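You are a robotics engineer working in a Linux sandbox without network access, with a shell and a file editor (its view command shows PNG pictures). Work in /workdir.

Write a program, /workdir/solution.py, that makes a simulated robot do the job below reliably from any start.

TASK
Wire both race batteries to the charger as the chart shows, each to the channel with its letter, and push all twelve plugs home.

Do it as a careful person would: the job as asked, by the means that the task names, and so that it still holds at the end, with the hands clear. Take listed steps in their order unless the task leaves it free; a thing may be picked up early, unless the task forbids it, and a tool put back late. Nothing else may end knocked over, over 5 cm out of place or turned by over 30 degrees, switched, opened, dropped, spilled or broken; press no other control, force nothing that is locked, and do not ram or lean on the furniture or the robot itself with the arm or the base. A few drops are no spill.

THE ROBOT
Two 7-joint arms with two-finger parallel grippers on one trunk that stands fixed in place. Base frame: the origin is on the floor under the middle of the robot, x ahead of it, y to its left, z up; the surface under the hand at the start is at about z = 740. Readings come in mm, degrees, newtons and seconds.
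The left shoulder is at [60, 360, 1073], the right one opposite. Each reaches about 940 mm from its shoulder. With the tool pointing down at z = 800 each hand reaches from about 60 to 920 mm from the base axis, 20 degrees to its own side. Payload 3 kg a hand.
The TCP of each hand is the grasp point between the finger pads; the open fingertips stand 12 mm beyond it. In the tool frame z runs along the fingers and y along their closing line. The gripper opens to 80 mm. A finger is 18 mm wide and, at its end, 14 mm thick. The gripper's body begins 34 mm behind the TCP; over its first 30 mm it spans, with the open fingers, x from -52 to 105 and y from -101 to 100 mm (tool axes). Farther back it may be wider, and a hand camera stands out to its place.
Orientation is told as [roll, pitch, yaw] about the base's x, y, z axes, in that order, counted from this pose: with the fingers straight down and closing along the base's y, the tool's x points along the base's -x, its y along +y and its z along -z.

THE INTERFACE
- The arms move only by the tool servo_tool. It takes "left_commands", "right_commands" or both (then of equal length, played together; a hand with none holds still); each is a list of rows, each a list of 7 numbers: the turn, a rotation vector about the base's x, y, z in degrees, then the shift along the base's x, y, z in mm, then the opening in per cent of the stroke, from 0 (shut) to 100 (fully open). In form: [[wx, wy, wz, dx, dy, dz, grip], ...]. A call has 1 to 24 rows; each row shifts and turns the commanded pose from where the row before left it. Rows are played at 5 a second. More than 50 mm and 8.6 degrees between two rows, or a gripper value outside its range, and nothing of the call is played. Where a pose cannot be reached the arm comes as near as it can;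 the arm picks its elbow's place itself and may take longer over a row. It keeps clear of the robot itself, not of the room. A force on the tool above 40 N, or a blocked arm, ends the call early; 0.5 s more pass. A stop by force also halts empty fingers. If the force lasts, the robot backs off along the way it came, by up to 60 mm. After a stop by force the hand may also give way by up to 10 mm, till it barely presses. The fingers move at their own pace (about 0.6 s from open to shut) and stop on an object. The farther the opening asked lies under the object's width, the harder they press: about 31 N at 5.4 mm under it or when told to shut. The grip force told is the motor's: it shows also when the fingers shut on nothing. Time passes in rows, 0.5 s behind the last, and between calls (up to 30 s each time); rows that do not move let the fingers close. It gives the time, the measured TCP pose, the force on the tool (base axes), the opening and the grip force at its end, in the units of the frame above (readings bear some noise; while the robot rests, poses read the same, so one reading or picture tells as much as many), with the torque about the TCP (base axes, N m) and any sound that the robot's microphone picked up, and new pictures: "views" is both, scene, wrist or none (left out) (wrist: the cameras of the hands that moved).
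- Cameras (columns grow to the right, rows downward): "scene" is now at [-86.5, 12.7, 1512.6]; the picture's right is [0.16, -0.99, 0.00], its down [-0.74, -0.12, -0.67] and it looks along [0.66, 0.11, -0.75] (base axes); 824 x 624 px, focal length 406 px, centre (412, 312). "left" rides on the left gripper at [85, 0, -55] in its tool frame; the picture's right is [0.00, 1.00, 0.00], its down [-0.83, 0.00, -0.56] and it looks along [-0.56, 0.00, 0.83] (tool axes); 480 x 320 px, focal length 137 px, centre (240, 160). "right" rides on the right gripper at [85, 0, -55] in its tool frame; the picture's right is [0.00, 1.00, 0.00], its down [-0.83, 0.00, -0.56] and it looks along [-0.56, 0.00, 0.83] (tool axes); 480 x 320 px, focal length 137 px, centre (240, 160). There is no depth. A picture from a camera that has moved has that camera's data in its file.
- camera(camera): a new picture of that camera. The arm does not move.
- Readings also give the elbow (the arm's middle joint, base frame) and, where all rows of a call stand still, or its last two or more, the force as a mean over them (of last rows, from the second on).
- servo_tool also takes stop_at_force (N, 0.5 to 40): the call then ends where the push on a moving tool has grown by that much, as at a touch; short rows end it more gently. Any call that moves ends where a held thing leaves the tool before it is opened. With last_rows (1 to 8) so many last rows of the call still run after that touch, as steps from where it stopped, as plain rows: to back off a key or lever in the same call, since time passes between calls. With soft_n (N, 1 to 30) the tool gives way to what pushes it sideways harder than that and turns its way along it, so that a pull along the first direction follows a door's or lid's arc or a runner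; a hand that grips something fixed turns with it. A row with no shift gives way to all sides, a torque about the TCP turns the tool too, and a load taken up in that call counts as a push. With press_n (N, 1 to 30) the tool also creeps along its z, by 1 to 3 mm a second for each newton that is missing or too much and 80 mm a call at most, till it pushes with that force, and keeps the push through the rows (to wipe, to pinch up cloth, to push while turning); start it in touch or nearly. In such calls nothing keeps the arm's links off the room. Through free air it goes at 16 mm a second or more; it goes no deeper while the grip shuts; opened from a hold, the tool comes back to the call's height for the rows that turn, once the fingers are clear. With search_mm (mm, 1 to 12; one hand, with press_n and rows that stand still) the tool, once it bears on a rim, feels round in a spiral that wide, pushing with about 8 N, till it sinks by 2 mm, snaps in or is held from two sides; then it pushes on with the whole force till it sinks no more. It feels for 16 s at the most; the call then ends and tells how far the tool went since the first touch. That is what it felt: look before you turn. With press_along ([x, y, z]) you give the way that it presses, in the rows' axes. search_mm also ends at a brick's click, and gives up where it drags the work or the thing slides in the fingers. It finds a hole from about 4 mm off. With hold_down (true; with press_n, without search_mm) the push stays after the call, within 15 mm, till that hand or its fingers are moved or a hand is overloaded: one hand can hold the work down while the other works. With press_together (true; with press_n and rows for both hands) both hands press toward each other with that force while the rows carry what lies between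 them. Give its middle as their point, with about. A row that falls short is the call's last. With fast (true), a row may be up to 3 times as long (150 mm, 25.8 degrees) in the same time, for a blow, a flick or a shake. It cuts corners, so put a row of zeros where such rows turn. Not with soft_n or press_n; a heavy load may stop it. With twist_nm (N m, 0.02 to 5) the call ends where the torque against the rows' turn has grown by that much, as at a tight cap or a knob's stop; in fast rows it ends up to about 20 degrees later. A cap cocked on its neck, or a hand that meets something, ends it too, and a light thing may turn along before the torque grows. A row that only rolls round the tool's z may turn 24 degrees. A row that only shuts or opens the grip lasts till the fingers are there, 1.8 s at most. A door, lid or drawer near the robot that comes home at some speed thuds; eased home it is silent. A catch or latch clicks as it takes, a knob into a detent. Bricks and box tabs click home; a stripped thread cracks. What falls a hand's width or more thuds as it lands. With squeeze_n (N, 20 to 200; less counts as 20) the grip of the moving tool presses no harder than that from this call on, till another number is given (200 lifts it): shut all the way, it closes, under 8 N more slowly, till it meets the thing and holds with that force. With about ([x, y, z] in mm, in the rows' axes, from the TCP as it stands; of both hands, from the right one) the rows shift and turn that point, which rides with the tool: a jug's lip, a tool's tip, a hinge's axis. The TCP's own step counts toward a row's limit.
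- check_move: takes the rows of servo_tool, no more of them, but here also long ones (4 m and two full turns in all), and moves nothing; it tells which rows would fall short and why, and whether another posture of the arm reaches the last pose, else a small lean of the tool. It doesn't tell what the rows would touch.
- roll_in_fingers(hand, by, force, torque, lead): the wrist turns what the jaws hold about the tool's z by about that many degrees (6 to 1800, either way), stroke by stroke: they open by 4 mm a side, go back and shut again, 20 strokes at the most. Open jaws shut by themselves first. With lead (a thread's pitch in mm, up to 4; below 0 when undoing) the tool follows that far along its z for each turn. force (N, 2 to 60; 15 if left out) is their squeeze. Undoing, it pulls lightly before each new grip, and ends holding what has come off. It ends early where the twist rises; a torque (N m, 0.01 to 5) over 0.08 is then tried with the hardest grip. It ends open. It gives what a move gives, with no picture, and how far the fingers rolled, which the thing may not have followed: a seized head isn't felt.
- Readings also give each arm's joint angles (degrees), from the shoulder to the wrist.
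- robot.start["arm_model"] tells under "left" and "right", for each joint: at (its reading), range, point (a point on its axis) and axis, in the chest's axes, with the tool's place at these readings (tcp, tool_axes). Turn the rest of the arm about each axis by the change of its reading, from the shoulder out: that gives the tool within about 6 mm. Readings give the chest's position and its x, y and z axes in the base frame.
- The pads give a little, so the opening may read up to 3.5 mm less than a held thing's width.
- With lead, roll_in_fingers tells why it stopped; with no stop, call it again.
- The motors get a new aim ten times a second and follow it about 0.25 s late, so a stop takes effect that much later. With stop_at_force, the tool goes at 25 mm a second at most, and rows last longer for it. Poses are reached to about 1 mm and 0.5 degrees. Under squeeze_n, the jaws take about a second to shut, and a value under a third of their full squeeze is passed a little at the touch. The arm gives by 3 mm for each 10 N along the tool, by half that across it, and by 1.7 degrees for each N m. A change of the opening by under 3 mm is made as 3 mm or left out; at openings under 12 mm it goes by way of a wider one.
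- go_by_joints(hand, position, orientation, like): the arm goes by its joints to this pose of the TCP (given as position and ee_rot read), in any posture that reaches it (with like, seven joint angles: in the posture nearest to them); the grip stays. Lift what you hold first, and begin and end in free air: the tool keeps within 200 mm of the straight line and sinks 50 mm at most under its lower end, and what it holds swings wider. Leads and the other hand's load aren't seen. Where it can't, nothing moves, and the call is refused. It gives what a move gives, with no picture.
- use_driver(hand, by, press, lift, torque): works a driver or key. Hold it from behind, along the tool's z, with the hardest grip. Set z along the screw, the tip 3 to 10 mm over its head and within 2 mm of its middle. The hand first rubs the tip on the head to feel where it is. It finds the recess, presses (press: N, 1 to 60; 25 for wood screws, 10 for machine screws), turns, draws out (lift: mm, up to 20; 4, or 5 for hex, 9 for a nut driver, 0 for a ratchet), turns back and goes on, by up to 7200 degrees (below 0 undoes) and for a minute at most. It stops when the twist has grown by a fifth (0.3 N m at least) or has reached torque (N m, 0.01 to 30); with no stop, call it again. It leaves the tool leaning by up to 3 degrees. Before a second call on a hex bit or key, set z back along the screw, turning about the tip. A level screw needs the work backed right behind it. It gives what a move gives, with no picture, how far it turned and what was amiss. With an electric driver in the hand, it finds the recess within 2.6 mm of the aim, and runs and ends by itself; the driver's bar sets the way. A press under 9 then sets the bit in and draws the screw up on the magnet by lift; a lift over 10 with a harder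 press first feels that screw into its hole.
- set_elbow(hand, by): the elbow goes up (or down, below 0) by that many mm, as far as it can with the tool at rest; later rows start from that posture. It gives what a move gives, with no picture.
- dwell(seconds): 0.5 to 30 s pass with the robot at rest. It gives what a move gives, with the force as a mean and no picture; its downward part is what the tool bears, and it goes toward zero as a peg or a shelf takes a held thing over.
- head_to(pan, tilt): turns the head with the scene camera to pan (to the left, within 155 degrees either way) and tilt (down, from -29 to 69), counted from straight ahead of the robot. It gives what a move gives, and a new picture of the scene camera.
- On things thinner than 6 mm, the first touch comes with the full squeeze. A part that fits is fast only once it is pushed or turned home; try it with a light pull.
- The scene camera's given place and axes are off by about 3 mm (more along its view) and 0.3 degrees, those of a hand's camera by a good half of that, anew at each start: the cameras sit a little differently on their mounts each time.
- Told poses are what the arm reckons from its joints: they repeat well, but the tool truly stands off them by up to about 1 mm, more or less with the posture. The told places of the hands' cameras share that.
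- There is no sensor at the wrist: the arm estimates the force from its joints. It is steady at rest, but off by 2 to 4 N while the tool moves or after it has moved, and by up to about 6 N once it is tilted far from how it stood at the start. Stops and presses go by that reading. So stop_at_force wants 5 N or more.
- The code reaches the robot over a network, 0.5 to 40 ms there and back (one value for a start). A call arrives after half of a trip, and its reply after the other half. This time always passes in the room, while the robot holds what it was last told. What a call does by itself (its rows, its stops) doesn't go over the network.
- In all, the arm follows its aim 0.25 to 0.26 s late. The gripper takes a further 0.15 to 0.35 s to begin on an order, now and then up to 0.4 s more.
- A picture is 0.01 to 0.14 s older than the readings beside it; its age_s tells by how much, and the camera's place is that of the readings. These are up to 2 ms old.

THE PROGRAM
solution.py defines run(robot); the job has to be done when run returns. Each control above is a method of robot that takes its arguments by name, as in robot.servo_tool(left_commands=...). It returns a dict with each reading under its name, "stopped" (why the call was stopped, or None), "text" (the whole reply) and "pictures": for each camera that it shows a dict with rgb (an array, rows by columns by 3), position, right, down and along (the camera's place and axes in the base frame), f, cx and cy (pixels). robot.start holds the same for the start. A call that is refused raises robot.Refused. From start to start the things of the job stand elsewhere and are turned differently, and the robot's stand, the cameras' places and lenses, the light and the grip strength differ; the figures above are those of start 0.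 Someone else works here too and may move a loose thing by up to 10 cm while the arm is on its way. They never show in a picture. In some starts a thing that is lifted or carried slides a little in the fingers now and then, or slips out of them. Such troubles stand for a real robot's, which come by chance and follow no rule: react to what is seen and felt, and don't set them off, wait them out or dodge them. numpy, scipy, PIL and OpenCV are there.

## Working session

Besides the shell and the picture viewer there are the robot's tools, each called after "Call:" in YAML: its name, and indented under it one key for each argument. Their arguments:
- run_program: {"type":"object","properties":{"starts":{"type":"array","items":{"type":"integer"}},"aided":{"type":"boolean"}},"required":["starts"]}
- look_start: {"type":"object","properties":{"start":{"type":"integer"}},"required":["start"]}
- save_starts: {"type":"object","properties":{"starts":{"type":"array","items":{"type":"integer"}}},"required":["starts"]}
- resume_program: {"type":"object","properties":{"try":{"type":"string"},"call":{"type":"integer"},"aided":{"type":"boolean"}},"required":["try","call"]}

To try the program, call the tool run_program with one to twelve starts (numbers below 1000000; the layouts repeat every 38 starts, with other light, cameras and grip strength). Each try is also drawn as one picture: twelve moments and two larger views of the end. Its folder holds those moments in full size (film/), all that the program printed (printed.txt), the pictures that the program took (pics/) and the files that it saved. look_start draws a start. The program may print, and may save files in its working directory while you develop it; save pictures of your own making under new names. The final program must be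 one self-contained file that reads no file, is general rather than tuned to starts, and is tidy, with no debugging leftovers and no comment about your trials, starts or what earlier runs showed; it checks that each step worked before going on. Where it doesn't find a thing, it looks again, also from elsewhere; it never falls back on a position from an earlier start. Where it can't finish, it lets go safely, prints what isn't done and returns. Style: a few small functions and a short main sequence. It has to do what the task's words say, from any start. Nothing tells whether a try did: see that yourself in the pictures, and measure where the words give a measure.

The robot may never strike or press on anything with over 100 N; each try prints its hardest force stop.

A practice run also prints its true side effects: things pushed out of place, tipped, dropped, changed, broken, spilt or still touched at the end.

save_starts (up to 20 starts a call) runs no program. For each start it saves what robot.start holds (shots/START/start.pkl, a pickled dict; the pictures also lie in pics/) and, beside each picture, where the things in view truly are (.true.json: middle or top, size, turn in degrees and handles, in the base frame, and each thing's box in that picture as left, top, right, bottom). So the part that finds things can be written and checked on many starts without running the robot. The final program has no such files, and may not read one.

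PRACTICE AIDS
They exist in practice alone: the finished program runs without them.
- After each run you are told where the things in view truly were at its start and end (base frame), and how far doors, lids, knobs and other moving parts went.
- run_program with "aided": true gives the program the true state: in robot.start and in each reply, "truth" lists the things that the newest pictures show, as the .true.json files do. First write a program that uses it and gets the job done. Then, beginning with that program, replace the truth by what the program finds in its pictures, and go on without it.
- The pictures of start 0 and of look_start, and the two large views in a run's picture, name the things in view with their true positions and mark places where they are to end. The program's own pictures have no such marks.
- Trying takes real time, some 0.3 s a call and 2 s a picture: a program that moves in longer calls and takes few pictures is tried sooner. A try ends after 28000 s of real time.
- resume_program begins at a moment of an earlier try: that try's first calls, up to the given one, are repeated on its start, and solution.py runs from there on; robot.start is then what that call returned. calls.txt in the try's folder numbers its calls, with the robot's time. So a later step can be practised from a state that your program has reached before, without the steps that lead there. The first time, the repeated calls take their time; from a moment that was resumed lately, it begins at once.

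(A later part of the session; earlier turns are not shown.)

View /workdir/v/a.png

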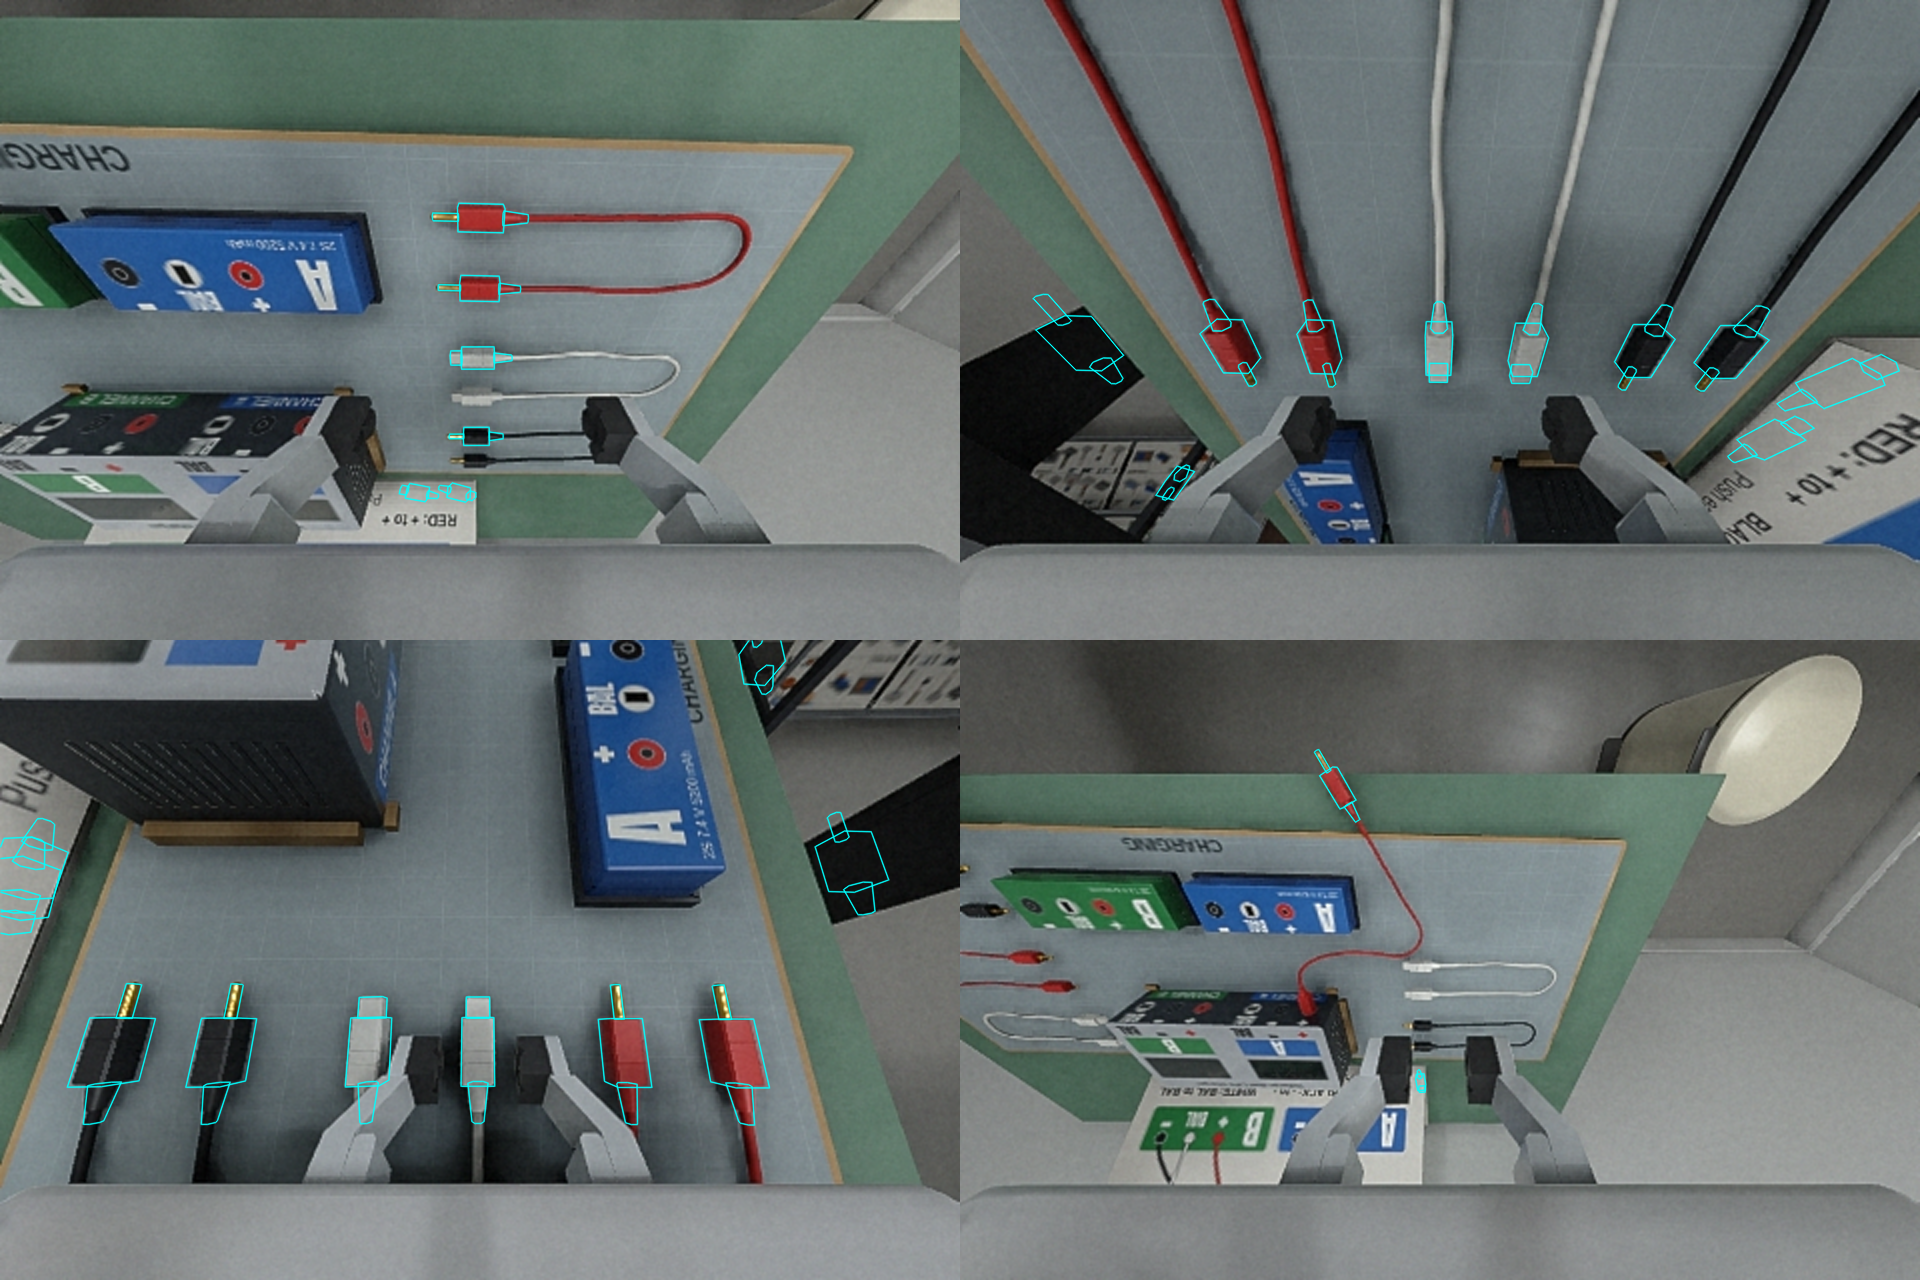

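```bash
cd /workdir; ls; ls dev; wc -l dev/*.py; cat dev/p1_geo.py
```

```text
dev
pics
runs
shots
solution.py
start0
v
e1.py
e2.py
e3.py
e4.py
e5.py
e6.py
geo.py
lib0.py
mont.py
off.py
p1_geo.py
p2_view.py
p3_plug.py
t1.py
t_coarse.py
   21 dev/e1.py
   18 dev/e2.py
   18 dev/e3.py
   20 dev/e4.py
   30 dev/e5.py
   45 dev/e6.py
   19 dev/geo.py
   53 dev/lib0.py
   15 dev/mont.py
   21 dev/off.py
  170 dev/p1_geo.py
  174 dev/p2_view.py
  120 dev/p3_plug.py
   17 dev/t1.py
   17 dev/t_coarse.py
  758 total
"""Wire two race batteries to the duo charger and push all twelve plugs home.

Each hand wires the battery on its own side. The charger ends go in first, while the other
hand holds the charger down; then the loose ends are taken with a leaning hand and stood
upright in the battery. Lengths are in mm, angles in degrees and forces in newtons.
A tool pose is (x, y, z, yaw, pitch): the fingers always close along a level line.
"""
import itertools
from dataclasses import dataclass, replace

import cv2
import numpy as np
from scipy import ndimage
from scipy.optimize import least_squares, minimize
from scipy.spatial.transform import Rotation

UP = np.array([0.0, 0.0, 1.0])
COLOURS = ("red", "black", "white")

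# The things of the job, each in its own frame.
BOARD_THICKNESS = 9.0
SOCKET_HEIGHT = {"A": 25.0, "B": 25.0, "charger": 32.0}
BATTERY_SOCKETS = {"red": 32.0, "white": 0.0, "black": -32.0}
CHANNEL_SOCKETS = {"A": {"red": 92.0, "black": 60.0, "white": 28.0},
                   "B": {"red": -28.0, "black": -60.0, "white": -92.0}}
BATTERY_BOX = ((-24, -52, -25), (24, 88, 0))
TRAY_BOX = ((-30, -58, -25), (30, 94, -17))
CHARGER_BOX = ((0, -113, -32), (105, 113, 25))
CHOCK_BOX = ((-8, -124, -32), (112, 124, -22))
PLUG_BODY, PLUG_HALF_HEIGHT, PLUG_TAIL = 24.0, 5.5, 33.0
NOSE = {"red": 14.0, "black": 14.0, "white": 8.0}
CABLE_REACH = 265.0


class Trouble(Exception):
    """A step did not work."""


# ---------------------------------------------------------------- geometry

def turn(yaw, pitch=0.0):
    """Rotation by pitch about y, then by yaw about z."""
    a, b = np.radians(yaw), np.radians(pitch)
    ca, sa, cb, sb = np.cos(a), np.sin(a), np.cos(b), np.sin(b)
    return np.array([[ca * cb, -sa, ca * sb], [sa * cb, ca, sa * sb], [-sb, 0.0, cb]])


def tool_axes(pose):
    return turn(pose[3], pose[4]) * [-1, 1, -1]


def wrap(angle):
    return (angle + 180.0) % 360.0 - 180.0


def shifted(pose, by):
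    return np.r_[pose[:3] + by, pose[3:]]


def corners(low, high):
    return np.array(list(itertools.product(*zip(low, high))), float)


@dataclass
class Frame:
    """A place with a heading and a pitch. A plug's has its origin at the shoulder, x to the tip."""
    at: np.ndarray
    yaw: float = 0.0
    pitch: float = 0.0

    @property
    def axes(self):
        return turn(self.yaw, self.pitch)

    def outward(self, points):
        return self.at + np.asarray(points, float) @ self.axes.T

    def inward(self, points):
        return (np.asarray(points, float) - self.at) @ self.axes


@dataclass
class Box:
    frame: Frame
    low: tuple
    high: tuple

    def distance(self, points):
        local = self.frame.inward(points)
        out = np.maximum(np.subtract(self.low, local), local - self.high)
        return np.linalg.norm(np.maximum(out, 0), axis=-1) + np.minimum(out.max(-1), 0)

    def corners(self):
        return self.frame.outward(corners(self.low, self.high))


def plug_box(plug, colour):
    return Box(plug, (-PLUG_TAIL, -6, -6), (NOSE[colour], 6, 6))


class Bench:
    """Where the batteries and the charger are, and which plugs are home."""

    def __init__(self, parts):
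        self.parts = parts
        self.home = set()

    @property
    def mat(self):
        return self.parts["A"].at[2] - SOCKET_HEIGHT["A"]

    @property
    def board(self):
        """The middle of the mat, reckoned from the two batteries."""
        a, b = self.parts["A"], self.parts["B"]
        middle = Frame((a.at + b.at) / 2, (a.yaw + b.yaw) / 2)
        return Frame(middle.outward([86, 18, -SOCKET_HEIGHT["A"]]), middle.yaw)

    def socket(self, part, letter, colour):
        """The frame that a plug has when it is home in this socket."""
        frame = self.parts[part]
        if part == "charger":
            return Frame(frame.outward([0, CHANNEL_SOCKETS[letter][colour], 0]), frame.yaw)
        return Frame(frame.outward([0, BATTERY_SOCKETS[colour], 0]), frame.yaw + 90, 90.0)

    def sockets(self, part):
        return [(part, letter, colour) for letter in "AB" for colour in COLOURS if part in (letter, "charger")]

    def bodies(self):
        charger = self.parts["charger"]
        return ([Box(self.parts[letter], *box) for letter in "AB" for box in (BATTERY_BOX, TRAY_BOX)]
                + [Box(charger, *CHARGER_BOX), Box(charger, *CHOCK_BOX)])

    def seated(self):
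        return [Box(self.socket(*key), (-PLUG_TAIL, -6, -6), (0, 6, 6)) for key in self.home]

    def chart(self):
        return Box(Frame(self.board.outward([178, 0, -BOARD_THICKNESS]), self.board.yaw, 22.0), (0, -280, 0), (150, 280, 330))

    def obstacles(self):
        table = Box(self.board, (-300, -600, -100), (400, 600, -BOARD_THICKNESS))
        board = Box(self.board, (-156, -400, -100), (156, 400, 0))
        return [table, board, self.chart()] + self.bodies() + self.seated()


def surface(low, high, step=8.0):
    """Points on the faces of a box."""
    lines = [np.linspace(a, b, int(np.ceil((b - a) / step)) + 1) for a, b in zip(low, high)]
    grid = np.stack(np.meshgrid(*lines, indexing="ij"), -1).reshape(-1, 3)
    return grid[np.any((grid == low) | (grid == high), axis=1)]


HAND_BODY = np.vstack([
    surface((-22, -102, -70), (22, 102, -35), 11), surface((-32, -102, -102), (32, 102, -70), 16),
    surface((-52, -35, -102), (-22, 35, -44), 12), surface((-50, -50, -210), (50, 50, -102), 25),
    Frame(np.array([84.5, 0, -55]), 0, -34).outward(surface((-13, -22, -22), (13, 22, 0))),
    surface((40, -8, -105), (90, 8, -85), 16)])
FINGER = np.vstack([surface((-9, 0, -6), (9, 14, 12), 5), surface((-10, 2, -20), (10, 21, -10)),
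                    surface((-10, 4, -35), (10, 27, -24))])


def finger_points(gap):
    finger = FINGER + [0, gap / 2, 0]
    return np.vstack([finger, finger * [1, -1, 1]])


def clearance(points, poses, boxes):
    """The least distance between tool points, carried through these poses, and the boxes."""
    world = np.vstack([pose[:3] + points @ tool_axes(pose).T for pose in poses])
    return min(box.distance(world).min() for box in boxes)
```

```bash
cd /workdir; cat dev/p2_view.py
```

```text
# ---------------------------------------------------------------- pictures

class View:
    """A picture and its camera. A hand's picture also knows the tool's pose and the finger gap."""

    def __init__(self, picture, hand=None):
        self.rgb = np.asarray(picture["rgb"], np.float32)
        self.f, self.centre = picture["f"], np.array([picture["cx"], picture["cy"]]) - 0.5
        self.told = (np.array(picture["position"], float),
                     np.stack([picture["right"], picture["down"], picture["along"]], 1))
        self.at, self.axes = self.told
        self.signs = None
        if hand is not None:
            self.tcp, self.tool, self.gap = hand.at, hand.axes, hand.gap
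            self.correct(hand.mount)

    def correct(self, mount):
        """Allow for the camera's shift and turn on its mount, both in the camera's own axes."""
        at, axes = self.told
        self.at = at + axes @ mount[:3]
        self.axes = axes @ Rotation.from_rotvec(mount[3:], degrees=True).as_matrix()

    def pixel(self, points):
        local = (points - self.at) @ self.axes
        return self.centre + self.f * local[..., :2] / np.maximum(local[..., 2:], 5.0)

    def sample(self, image, points):
        """The image's values where a grid of points appears; zero outside the picture."""
        pixel = np.clip(self.pixel(points), -9, 9999).astype(np.float32)
        return cv2.remap(image, pixel[..., 0], pixel[..., 1], cv2.INTER_LINEAR)

    def cover(self, *shapes):
        """The pixels that these convex shapes hide."""
        mask = np.zeros(self.rgb.shape[:2], np.uint8)
        for points in shapes:
            cv2.fillConvexPoly(mask, cv2.convexHull(np.rint(self.pixel(points)).astype(np.int32)), 1)
        return mask > 0

    def own_hand(self, margin=2.0):
        side = self.gap / 2
        finger = np.vstack([corners((-9 - margin, side - 1, -8), (9 + margin, side + 14 + margin, 12 + margin)),
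                            corners((-11, side + 3, -36), (11, side + 28, -30))])
        shapes = (finger, finger * [1, -1, 1], corners((-25, -104, -50), (23, 104, -34)))
        return self.cover(*[self.tcp + shape @ self.tool.T for shape in shapes])


def plane(frame, xs, ys):
    """A grid of points in a frame's x-y plane; rows run along x."""
    x, y = np.meshgrid(xs, ys, indexing="ij")
    return frame.outward(np.stack([x, y, 0 * x], -1))


def spot_batteries(view, mat):
    """Rough frames of both batteries from a wide view: the nearest blue and green bars."""
    grid = plane(Frame(UP * (mat + SOCKET_HEIGHT["A"])), np.arange(300, 1000, 3), np.arange(-700, 700, 3))
    r, g, b = np.moveaxis(np.log(view.sample(view.rgb, grid) + 8), -1, 0)
    found = {}
    for letter, mask in (("A", (b - r > 0.55) & (b - g > 0.2)), ("B", (g - r > 0.5) & (g - b > 0.3))):
        labels, count = ndimage.label(ndimage.binary_closing(mask, iterations=2))
        blobs = [grid[labels == k] for k in range(1, count + 1)]
        bars = [blob.mean(0) for blob in blobs if 250 < len(blob) < 1400 and np.ptp(blob[:, 1]) > 100]
        if not bars:
            return None
        found[letter] = min(bars, key=lambda point: point[0])
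    across = found["A"] - found["B"]
    if not 130 < np.linalg.norm(across) < 260:
        return None
    yaw = (np.degrees(np.arctan2(across[1], across[0])) % 180.0) - 90.0
    return {letter: Frame(Frame(point, yaw).outward([10, -16, 0]), yaw) for letter, point in found.items()}


PAINT = {"red": (160, 35, 30), "black": (20, 20, 22), "white": (178, 180, 177),
         "A": (33, 80, 142), "B": (32, 110, 52), "charger": (36, 41, 48)}


def socket_pattern(part, colour, step):
    """How a socket looks from straight in front; columns run along the slot."""
    line = (np.arange(4 * int(19 / step)) + 0.5) * step / 4
    along, across = np.meshgrid(line - line.mean(), line - line.mean())
    radius = np.hypot(along, across)
    image = np.full(radius.shape + (3,), PAINT[part], np.float32)
    image[radius < 8.0] = PAINT["white"]
    if colour == "white":
        image[(abs(along) < 5.2) & (abs(across) < 3.0)] = PAINT["black"]
    else:
        image[(radius < 7.6) & (radius > 3.1)] = PAINT[colour]
        image[radius < 2.5] = PAINT["black"]
    return cv2.GaussianBlur(cv2.resize(image, None, fx=0.25, fy=0.25, interpolation=cv2.INTER_AREA), (0, 0), 0.6 / step)


def socket_match(view, socket, part, colour, reach, step=0.5):
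    """How well a socket's pattern fits at each point of its face within reach, and those points."""
    pattern = socket_pattern(part, colour, step)
    line = np.arange(len(pattern) + 2 * int(reach / step)) * step
    along, across = np.meshgrid(line - line.mean(), line - line.mean())
    grid = socket.outward(np.stack([0 * along, along, across], -1))
    match = cv2.matchTemplate(view.sample(view.rgb, grid), pattern, cv2.TM_CCOEFF_NORMED)
    return match, ndimage.uniform_filter(grid, (2, 2, 1))[len(pattern) // 2:, len(pattern) // 2:]


def sight_socket(view, socket, part, colour, reach):
    """The pixel of a socket's middle, or None where it is not plainly seen."""
    sight = socket.at - view.at
    if sight @ socket.axes[:, 0] < 0.33 * np.linalg.norm(sight) or np.linalg.norm(sight) > 270:
        return None
    match, grid = socket_match(view, socket, part, colour, reach)
    row, column = np.unravel_index(match.argmax(), match.shape)
    if match.max() < 0.72 or min(row, column) == 0 or max(row, column) == len(match) - 1:
        return None
    point = grid[row, column].copy()
    for (before, best, after), way in ((match[row - 1:row + 2, column], grid[1, 0] - grid[0, 0]),
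                                       (match[row, column - 1:column + 2], grid[0, 1] - grid[0, 0])):
        point += way * 0.5 * (before - after) / min(before - 2 * best + after, -1e-6)
    return view.pixel(point)


def marks(bench, part):
    """The empty sockets of a part that stand out from their ground."""
    return [key for key in bench.sockets(part) if key not in bench.home and (part, key[2]) != ("charger", "black")]


def search_part(bench, part, view, reach):
    """Move a part's frame to where its red and white sockets fit best, within reach of where it was."""
    start = bench.parts[part]
    redness = np.log(view.rgb[..., 0] + 8) - np.log(view.rgb[..., 1] + 8)
    maps = {"red": np.clip(redness / 0.6, 0, 1), "black": np.clip(1 - view.rgb.max(-1) / 80, 0, 1),
            "white": np.clip(view.rgb.min(-1) / 110, 0, 1)}
    ring = [(np.cos(a), np.sin(a)) for a in np.arange(8) * np.pi / 4]
    line = np.arange(-reach, reach + 1, 1.5)
    shifts = plane(Frame(np.zeros(3)), line, line)
    best = (-np.inf, start)
    for yaw in start.yaw + np.arange(-12, 13, 2.0):
        bench.parts[part] = Frame(start.at, yaw)
        score = 0
        for key in marks(bench, part):
            socket = bench.socket(*key)
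            for (radius, weight), (c, s) in itertools.product(((6.0, 1.0), (10.5, -1.0)), ring):
                score = score + weight * view.sample(maps[key[2]], socket.outward([0, radius * c, radius * s]) + shifts)
        if np.max(score) > best[0]:
            best = (np.max(score), Frame(start.at + shifts.reshape(-1, 3)[np.argmax(score)], yaw))
    bench.parts[part] = best[1]


def fit_parts(bench, parts, views, mount=None, reach=6.0):
    """Fit the parts' frames to the sockets in these views; given a mount, fit it and the mat's height too.

    Returns how many sightings of each part agree with the fit.
    """
    sightings = [(view, key, sight_socket(view, bench.socket(*key), part, key[2], reach))
                 for view in views for part in parts for key in marks(bench, part)]
    sightings = [sighting for sighting in sightings if sighting[2] is not None]
    before = dict(bench.parts)
    spread = np.array([8.0, 8.0, 1.5] * len(parts) + ([] if mount is None else [2, 2, 2.5, 0.25, 0.25, 0.25, 4]))
    start = np.zeros(len(spread))
    if mount is not None:
        start[-7:-1] = mount

    def misfit(values):
        rise = 0.0 if mount is None else values[-1]
        for part, (x, y, yaw) in zip(parts, values[:3 * len(parts)].reshape(-1, 3)):
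            bench.parts[part] = Frame(before[part].at + [x, y, rise], before[part].yaw + yaw)
        if mount is not None:
            mount[:] = values[-7:-1]
            for view in views:
                view.correct(mount)
        errors = [(view.pixel(bench.socket(*key).at) - pixel) / 0.4 for view, key, pixel in sightings]
        return np.concatenate(errors + [values / spread])

    errors = misfit(least_squares(misfit, start, loss="soft_l1").x)[:2 * len(sightings)].reshape(-1, 2)
    agree = [key[0] for (_, key, _), error in zip(sightings, errors) if np.linalg.norm(error) < 4]
    DEBUG.append(("fit", [(key[0][0] + key[1] + key[2][0], (0.4 * error).round(1).tolist()) for (_, key, _), error in zip(sightings, errors)]))
    return {part: agree.count(part) for part in parts}
```

```bash
cd /workdir; cat dev/p3_plug.py; cat dev/off.py; cat dev/t1.py
```

```text
# ---------------------------------------------------------------- finding plugs

def colour_signs(view, bench):
    """For each plug colour and for gold, an image from -1 (not that colour) to 1; 0 where it can't be told."""
    if view.signs is None:
        log = np.log(view.rgb + 6)
        hand = view.own_hand()
        bodies = view.cover(*[box.corners() for box in bench.bodies() + bench.seated()])
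        mat = view.cover(*[Box(bench.board, (x, y, 0), (x + 70, y + 95, 0)).corners()
                           for x in range(-140, 140, 70) for y in range(-380, 380, 95)
                           if (bench.board.outward([x + 35, y + 47, 0]) - view.at) @ view.axes[:, 2] > 60])
        mat &= ~(hand | bodies)
        log -= np.median(log[mat if mat.sum() > 500 else ~hand], axis=0)
        soft = cv2.GaussianBlur(log, (0, 0), 1.0)
        plain = ((np.ptp(soft, axis=-1) < 0.09) & (abs(soft.mean(-1)) < 0.5) & ~(hand | bodies)).astype(np.float32)
        light = cv2.GaussianBlur(plain * log.mean(-1), (0, 0), 12) / (cv2.GaussianBlur(plain, (0, 0), 12) + 0.01)
        r, g, b = np.moveaxis(log, -1, 0) - light
        signs = {"red": (r - g - 0.6) / 0.4,
                 "black": (-0.6 - np.maximum(r, np.maximum(g, b))) / 0.35,
                 "white": np.minimum((r - 0.6 * b - 0.09) / 0.09, (0.42 - np.maximum(r - b, r - g)) / 0.1),
                 "gold": np.minimum(r - b - 0.35, g - b - 0.2) / 0.25}
        view.signs = {name: np.where(hand | bodies, 0, np.clip(sign, -1, 1)).astype(np.float32)
                      for name, sign in signs.items()}
    return view.signs


def plug_shapes(colour):
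    """The convex pieces of a plug, each with the colour that it shows."""
    ring = np.array([(0, np.cos(a), np.sin(a)) for a in np.arange(6) * np.pi / 3])
    body = corners((-PLUG_BODY, -6, -PLUG_HALF_HEIGHT), (0, 6, PLUG_HALF_HEIGHT))
    tail = np.vstack([3.8 * ring - [PLUG_BODY, 0, 0], 2.2 * ring - [PLUG_TAIL + 4, 0, 0]])
    if colour == "white":
        return [(body, colour), (tail, colour), (corners((0, -4.6, -2.7), (NOSE[colour], 4.6, 2.7)), colour)]
    return [(body, colour), (tail, colour), (np.vstack([2 * ring, 2 * ring + [NOSE[colour] - 0.5, 0, 0]]), "gold")]


def coverage(outline, pixels):
    """How much of each pixel lies inside the convex hull of some image points."""
    hull = cv2.convexHull(outline.astype(np.float32))[:, 0].astype(float)
    edges = np.roll(hull, -1, 0) - hull
    normals = edges[:, ::-1] * [-1, 1] / (np.linalg.norm(edges, axis=1, keepdims=True) + 1e-9)
    depth = (pixels @ normals.T - (hull * normals).sum(1)).min(1)
    return np.clip(0.5 + depth / 1.5, 0, 1)


def plug_scorer(view, bench, colour, near):
    """A function that tells which share of a plug's outline in this view is filled with the right colours."""
    signs, shapes = colour_signs(view, bench), plug_shapes(colour)
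    region = view.cover(near.outward(corners((-48, -17, -9), (24, 17, 15))))
    pixels = np.argwhere(region)[:, ::-1].astype(float)
    own, gold = signs[colour][region], signs["gold"][region]
    full = cv2.contourArea(cv2.convexHull(view.pixel(near.outward(shapes[0][0])).astype(np.float32))) * 1.25 + 1

    def score(plug):
        body, tail, nose = (coverage(view.pixel(plug.outward(points)), pixels) for points, _ in shapes)
        rest = np.maximum(body, tail)
        if colour == "white":
            return np.maximum(rest, nose) @ own / full
        return (rest @ own + 1.5 * np.maximum(nose - rest, 0) @ gold) / full
    return score


def fit_plug(views, bench, colour, guess):
    """The frame near a guess in which a plug fits these views best, and its score in each of them."""
    scorers = [plug_scorer(view, bench, colour, guess) for view in views]
    middle = guess.outward([-PLUG_BODY / 2, 0, 0])
    stiff = 0.002 if len(views) > 1 else 0.05

    def plug_at(v):
        centre = Frame(middle + v[:3], guess.yaw + 3 * v[3], guess.pitch + 3 * v[4])
        return replace(centre, at=centre.outward([PLUG_BODY / 2, 0, 0]))

    def cost(v):
        return stiff * (np.hypot(v[2], 0.5) + np.hypot(v[4], 0.5)) - np.mean([score(plug_at(v)) for score in scorers])

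    simplex = np.vstack([np.zeros(5), 2.0 * np.eye(5)])
    best = minimize(cost, np.zeros(5), method="Nelder-Mead",
                    options={"initial_simplex": simplex, "xatol": 0.1, "fatol": 1e-3, "maxfev": 300})
    plug = plug_at(best.x)
    return plug, [score(plug) for score in scorers]


def plug_guesses(view, bench, colour, centre, reach, height):
    """Frames where a plug of this colour may lie, the likeliest first."""
    line = np.arange(-reach, reach + 1, 1.5)
    grid = plane(Frame(np.r_[centre[:2], height]), line, line)
    signs = colour_signs(view, bench)
    own, gold = ((view.sample(signs[name], grid) + 1) * (view.sample(abs(signs[name]) + 1, grid) > 1) / 2
                 for name in (colour, "gold"))
    offsets = plane(Frame(np.zeros(3)), *[np.arange(-33, 34, 1.5)] * 2)
    yaws, scores = np.arange(0, 360, 10.0), []
    for yaw in yaws:
        x, y, _ = np.moveaxis(offsets @ turn(yaw), -1, 0)
        zones = ((abs(x) < 11) & (abs(y) < 5.5), (abs(x) < 12) & (abs(abs(y) - 13) < 2.5), (abs(x + 21) < 8) & (abs(y) < 2),
                 (abs(x + 25) < 5) & (abs(abs(y) - 6.5) < 1.5), (abs(x - 27) < 4) & (abs(y) < 4), (abs(x - 19) < 6) & (abs(y) < 2))
        body, flanks, tail, neck, ahead, pin = (zone.astype(np.float32) / zone.sum() for zone in zones)
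        score = cv2.filter2D(own, -1, body - 0.5 * flanks + 0.15 * (tail - neck - ahead))
        scores.append(score if colour == "white" else score + cv2.filter2D(gold, -1, 0.25 * pin))
    best, which = np.max(scores, 0), np.argmax(scores, 0)
    peaks = np.argwhere((best == ndimage.maximum_filter(best, 11)) & (best > 0.55))
    peaks = sorted(map(tuple, peaks), key=lambda peak: -best[peak])[:6]
    return [Frame(grid[peak], yaws[which[peak]]) for peak in peaks]


def find_plugs(view, bench, colour, centre, reach):
    """The loose plugs of one colour that a view shows within reach of a point, each with its score."""
    found = []
    for middle in plug_guesses(view, bench, colour, centre, reach, bench.mat + PLUG_HALF_HEIGHT):
        fits = []
        for yaw in (middle.yaw, middle.yaw + 180):
            guess = Frame(Frame(middle.at, yaw).outward([PLUG_BODY / 2 - (NOSE[colour] / 3 if colour == "white" else 0), 0, 0]), yaw)
            plug, (score,) = fit_plug([view], bench, colour, guess)
            fits.append((score, plug))
        score, plug = max(fits, key=lambda fit: fit[0])
        DEBUG.append(("plug", colour, plug.outward([-9.5 if colour != "white" else -12.5, 0, 0]).round(1), round(wrap(plug.yaw)), [round(f[0], 2) for f in fits]))
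        if score > 0.5 and all(np.linalg.norm(plug.at - other.at) > 9 for _, other in found):
            found.append((score, plug))
    return found
import sys,json,glob,pickle,time,types,os
import numpy as np
from PIL import Image
np.set_printoptions(suppress=True,precision=1,linewidth=200)
DEBUG=[]
for f in sorted(glob.glob('/workdir/dev/p[1-3]*.py')): exec(compile(open(f).read(),f,'exec'))
CAMAX=np.stack([[0,1,0],[-.8278,0,-.561],[-.561,0,.8278]],1)
def vload(path,gap=80,mount=None):
    c=json.load(open(path.replace('.png','.json'))); c['rgb']=np.array(Image.open(path).convert('RGB'))
    if 'scene' in path: return View(c)
    ax=np.stack([c['right'],c['down'],c['along']],1)@CAMAX.T
    return View(c,types.SimpleNamespace(at=np.array(c['position'])-ax@[85,0,-55],axes=ax,gap=gap,mount=np.zeros(6) if mount is None else mount))
def dump():
    for d in DEBUG: print('  ',*d)
    DEBUG.clear()
def draw(view,plugs,s=2):
    im=cv2.resize(view.rgb.astype('u1'),None,fx=s,fy=s,interpolation=cv2.INTER_CUBIC)
    for colour,p in plugs:
        for pts,_ in plug_shapes(colour):
            h=cv2.convexHull((((view.pixel(p.outward(pts))+.5)*s-.5)*16).astype(np.int32)); cv2.polylines(im,[h],True,(0,255,255),1,cv2.LINE_AA,4)
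    return im
exec(open('/workdir/dev/off.py').read())
b=Bench(spot_batteries(vload('shots/0/pics/000_scene.png'),749)); print(b.parts)
b.parts['charger']=Frame(b.board.outward([35,0,32]),b.board.yaw)
A='runs/004_start0/pics/%03d_left.png';B='runs/005_start0/pics/%03d_left.png'
v=vload(B%8); t=time.time()
for p in ('A','B','charger'): search_part(b,p,v,45)
print(b.parts,time.time()-t)
views=[vload(A%i) for i in (4,9,12,15,23,28)]+[vload(B%i) for i in (3,6,8,10)]+[vload('runs/009_start0/pics/007_left.png')]
m=np.zeros(6)
for k in range(2): DEBUG.clear(); print(fit_parts(b,['A','B','charger'],views,m),m.round(2),b.parts,time.time()-t)
e=np.array([x[1] for x in DEBUG[0][1]]); print(len(e),e.std(0),abs(e).max(0)); DEBUG.clear()
ims=[]
for f,gap in [(A%4,80),(A%9,80),('runs/009_start0/pics/007_left.png',28),('runs/007_start0/pics/038_left.png',20)]:
    v=vload(f,gap,m); P=[]; t=time.time()
    for c in COLOURS: P+=[(c,p) for s,p in find_plugs(v,b,c,np.array([690,270]),200)]
    print(f,time.time()-t); dump(); ims.append(draw(v,P))
Image.fromarray(np.vstack([np.hstack(ims[:2]),np.hstack(ims[2:])])).save('v/a.png')
```

```bash
cd /workdir; cat dev/lib0.py; cat dev/e6.py; cat dev/mont.py; ls runs; ls runs/*/pics | head -150
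```

```text
import numpy as np
from scipy.spatial.transform import Rotation as Rot
np.set_printoptions(suppress=True,precision=1,linewidth=200)
R0 = np.diag([-1.0, 1.0, -1.0]); UP=np.array([0,0,1.0])
def rpy(r,p,y): return Rot.from_euler('xyz',[r,p,y],degrees=True).as_matrix()@R0
def hd(deg): return np.array([np.cos(np.radians(deg)),np.sin(np.radians(deg)),0])
def plugR(d,top):
    d=np.array(d,float);top=np.array(top,float); return np.stack([d,np.cross(top,d),top],1)
def hold(theta,campin,back=14,lift=None):
    """tool pose in the plug frame (origin shoulder, x to the pin, z top)"""
    t=np.radians(theta); z=np.array([np.sin(t),0,-np.cos(t)]); x=np.array([np.cos(t),0,np.sin(t)])*(1 if campin else -1)
    lift=12*np.cos(t)+9*abs(np.sin(t))-5.5+1.2 if lift is None else lift
    return np.array([-back,0,lift]),np.stack([x,np.cross(z,x),z],1)
def tool(p,Rp,h): return np.array(p,float)+Rp@h[0],Rp@h[1]
class Arm:
    def __init__(s, robot, side):
        s.robot, s.side = robot, side; s.take(robot.start); s.grip = 100.0 if s.gap>70 else (s.gap/0.8 if robot.start[side+'_gripper_force']<3 else 0); s.sync()
    def sync(s): s.cp,s.cR=s.p.copy(),s.R.copy()
    def take(s, r):
        s.r=r; s.p=np.array(r[s.side+'_position'],float); s.R=rpy(*r[s.side+'_ee_rot']); s.gap=r[s.side+'_finger_gap']; s.F=np.array(r[s.side+'_wrist_force'])
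    def rows(s,p,R,step=40,turn=8,n=None):
        w=Rot.from_matrix(R@s.cR.T).as_rotvec(degrees=True); d=np.asarray(p,float)-s.cp
        n=n or int(max(1,np.ceil(np.linalg.norm(d)/step),np.ceil(np.linalg.norm(w)/turn)))
        return [[*(w/n),*(d/n),s.grip]]*n
    def play(s,rows,**k):
        for i in range(0,len(rows),24):
            r=s.robot.servo_tool(**{s.side+'_commands':[[float(x) for x in q] for q in rows[i:i+24]]},**k); s.take(r)
            for q in rows[i:i+24]: s.cp=s.cp+q[3:6]; s.cR=Rot.from_rotvec(q[:3],degrees=True).as_matrix()@s.cR
            extra={a:b for a,b in r.items() if not a.startswith(('left_','right_','chest','head','left j','right j')) and a not in('text','clock','stopped','pictures','truth')}
            extra={a[:28]:(b if len(str(b))<40 else str(b)[:40]) for a,b in extra.items() if a!='stops so far' and not a.startswith('stopped')}
            if extra: print('   EXTRA',extra)
            if 'press_n' in k: s.sync()
            if r['stopped']: print('   STOP',r['stopped'][30:90]); s.sync(); break
        return r
    def say(s,tag=''): print(s.side[0],tag,'at',s.p,s.r[s.side+'_ee_rot'],'err',s.p-s.cp,Rot.from_matrix(s.R@s.cR.T).as_rotvec(degrees=True),'F',s.F,'gap',s.gap,s.r[s.side+'_gripper_force'],'t',s.r['clock'])
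    def go(s,p,R=None,step=40,turn=8,tag='go',**k):
        R=s.cR if R is None else R
        r=s.play(s.rows(p,R,step,turn),**k)
        if tag.strip() not in('go','fine'): s.say(tag)
        return r
    def fine(s,p,R,n=2):
        s.go(p,R)
        for i in range(n):
            if np.linalg.norm(s.p-p)<0.35: break
            s.go(s.cp+(p-s.p),R@s.R.T@s.cR,tag='  fine')
    def jaw(s,mm,n=1,**k):
        s.grip=mm/0.8; r=s.play([[0]*6+[s.grip]]*n,**k); print('jaw',s.gap); return r
    def pic(s): return s.robot.camera(camera=s.side)['pictures'][s.side]
def truth(robot,cam='scene',col=''):
    t=robot.camera(camera=cam)['truth']
    for x in t:
        if 'plug' in x['name'] and col in x['name']: print('   ',x['name'],x['centre'],x.get('yaw'),x.get('tilt'),{k:v for k,v in x.items() if k not in('name','centre','yaw','tilt','size','foot_top_z')})
    return t
import time
def rot(ax,deg): return Rot.from_rotvec(np.array(ax,float)*deg,degrees=True).as_matrix()
def pick(A,c,heading,white,h):
    d=hd(heading); sh=np.array(c,float)+(12.5 if white else 9.5)*d
    p,R=tool(sh,plugR(d,UP),h); A.grip=28/.8
    A.go(p+[0,0,75],R); A.go(p+[0,0,8],R); A.fine(p,R,1); A.pic(); A.jaw(0,1); assert A.gap>9
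    A.go(p+[0,0,70]); A.pic()
def probe(A,S,Rp,h,nose,off,tilt,tag):
    a=Rp[:,0]; Rt=rot(tilt/ max(1e-9,np.linalg.norm(tilt)),np.linalg.norm(tilt))@Rp
    tip=np.array(S)+off-a*2; p,R=tool(tip-Rt[:,0]*nose,Rt,h)
    A.fine(p,R,1); F0=A.F.copy()
    A.go(p+Rt[:,0]*(nose+1),step=3,stop_at_force=8)
    print(tag,'off',off,'tilt',tilt,'tip depth %.1f'%((A.p-p)@a-2),'moved',A.p-p,'dF',A.F-F0)
    A.go(p,R)
def home(A,S,Rp,h,nose):
    a=Rp[:,0]; ph,R=tool(S,Rp,h); A.fine(ph-a*(nose+2),R,1); F0=A.F.copy()
    A.go(ph-a*2,step=4)
    for i in range(9):
        r=A.go(A.cp+a*1.0); print('  depth %.1f cmd %.1f'%((A.p-ph)@a,(A.cp-ph)@a),'dF',A.F-F0)
        if r.get('heard') or (A.F-F0)@a<-28: break
    A.go(A.p); A.jaw(19,1)
def run(robot):
    L=Arm(robot,'left'); Rr=Arm(robot,'right'); A=np.array
    if abs(L.p[0]-523.8)<.3 and abs(robot.start['pictures']['scene']['f']-406.5)<.2:
        Rr.go([500,-350,1000])
        h=hold(48,True,19); pick(L,[689,279,754.5],-91,True,h)
        S=A([614.8,127.5,774.4]); Rp=plugR(-UP,hd(89))
        L.go([690,300,880],rpy(0,0,0)); p,R=tool(S+UP*50,Rp,h); L.go(p,R); L.pic()
        for off,t in [((0,0,0),(0,0,0)),((1.5,0,0),(0,0,0)),((-1.5,0,0),(0,0,0)),((3,0,0),(0,0,0)),((0,1.5,0),(0,0,0)),((0,-1.5,0),(0,0,0)),((0,3,0),(0,0,0)),((0,0,0),(0,0,12)),((0,0,0),(10,0,0))]:
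            probe(L,S,Rp,h,8,A(off),A(t,float),'white')
        home(L,S,Rp,h,8); L.go(L.p-L.R[:,2]*40); L.pic(); truth(robot,col='white')
        L.go([560,300,950],rpy(0,0,0)); L.pic()
    else:
        Rr.jaw(0); R=rot([1,0,0],35)@rpy(0,0,90)
        Rr.go([760,-150,950],R); Rr.go([765,-32,835],R); Rr.go([765,-32,812],R,step=3,stop_at_force=6); Rr.say('touch')
        Rr.play([[0]*7]*3,press_n=22,press_along=[0,0,-1],hold_down=True); Rr.say('hold')
        h=hold(0,False); a=hd(-1); Rp=plugR(a,UP)
        for c,S,w in [([591,278,754.5],[732,153,781],False),([689,279,754.5],[730.5,89,781],True)]:
            pick(L,c,-91,w,h); nose=8 if w else 14; S=A(S,float)
            p,R=tool(S-a*(nose+20),Rp,h); L.go(p+[0,0,45],R,step=20); L.go(p,R)
            if not w:
                for off,t in [((0,0,0),(0,0,0)),((0,2,0),(0,0,0)),((0,-2,0),(0,0,0)),((0,0,2),(0,0,0)),((0,0,-2),(0,0,0)),((0,0,3.5),(0,0,0)),((0,0,0),(0,-10,0))]:
                    probe(L,S,Rp,h,14,A(off),A(t,float),'red')
            home(L,S,Rp,h,nose); L.go(L.p-a*4+[0,0,80]); L.go([690,290,930],rpy(0,0,0)); truth(robot,'left')
            print('holder',L.r['right_position'],L.r['right_wrist_force'])
import sys
from PIL import Image, ImageDraw
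def mont(files,out,cols=2,scale=2,crop=None):
    ims=[Image.open(f).convert('RGB') for f in files]
    if crop: ims=[i.crop(crop) for i in ims]
    ims=[i.resize((int(i.width*scale),int(i.height*scale)),Image.BICUBIC) for i in ims]
    w=max(i.width for i in ims);h=max(i.height for i in ims)
    W=Image.new('RGB',(w*cols,h*((len(ims)+cols-1)//cols)))
    for k,i in enumerate(ims):
        ImageDraw.Draw(i).text((3,3),files[k].split('/')[-1],fill=(255,255,0))
        W.paste(i,((k%cols)*w,(k//cols)*h))
    W.save(out)
if __name__=='__main__':
    crop=None if sys.argv[4]=='-' else tuple(int(x) for x in sys.argv[4].split(','))
    mont(sys.argv[5:],sys.argv[1],int(sys.argv[2]),float(sys.argv[3]),crop)
002_start1
004_start0
005_start0
006_start0
007_start0
008_start0
009_start0
009_start38
runs/002_start1/pics:
000_left.json
000_left.png
000_right.json
000_right.png
000_scene.json
000_scene.png

runs/004_start0/pics:
000_left.json
000_left.png
000_right.json
000_right.png
000_scene.json
000_scene.png
002_scene.json
002_scene.png
004_left.json
004_left.png
006_left.json
006_left.png
009_left.json
009_left.png
012_left.json
012_left.png
015_left.json
015_left.png
017_left.json
017_left.png
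020_left.json
020_left.png
023_left.json
023_left.png
026_left.json
026_left.png
028_left.json
028_left.png
029_scene.json
029_scene.png
032_left.json
032_left.png

runs/005_start0/pics:
000_left.json
000_left.png
000_right.json
000_right.png
000_scene.json
000_scene.png
003_left.json
003_left.png
006_left.json
006_left.png
008_left.json
008_left.png
010_left.json
010_left.png
015_left.json
015_left.png
017_left.json
017_left.png
020_left.json
020_left.png
023_left.json
023_left.png
027_left.json
027_left.png

runs/006_start0/pics:
000_left.json
000_left.png
000_right.json
000_right.png
000_scene.json
000_scene.png
081_right.json
081_right.png

runs/007_start0/pics:
000_left.json
000_left.png
000_right.json
000_right.png
000_scene.json
000_scene.png
004_left.json
004_left.png
007_left.json
007_left.png
009_left.json
009_left.png
016_left.json
016_left.png
017_scene.json
017_scene.png
031_left.json
031_left.png
035_left.json
035_left.png
036_scene.json
036_scene.png
038_left.json
038_left.png
039_scene.json
039_scene.png

runs/008_start0/pics:
000_left.json
000_left.png
000_right.json
000_right.png
000_scene.json
000_scene.png
028_left.json
028_left.png
056_left.json
056_left.png
084_left.json
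084_left.png
108_right.json
108_right.png
126_right.json
126_right.png
142_right.json
142_right.png
144_scene.json
144_scene.png

runs/009_start0/pics:
000_left.json
000_left.png
000_right.json
000_right.png
000_scene.json
000_scene.png
007_left.json
007_left.png
010_left.json
010_left.png
014_left.json
014_left.png
069_left.json
069_left.png
070_scene.json
070_scene.png

runs/009_start38/pics:
000_left.json
000_left.png
000_right.json
```

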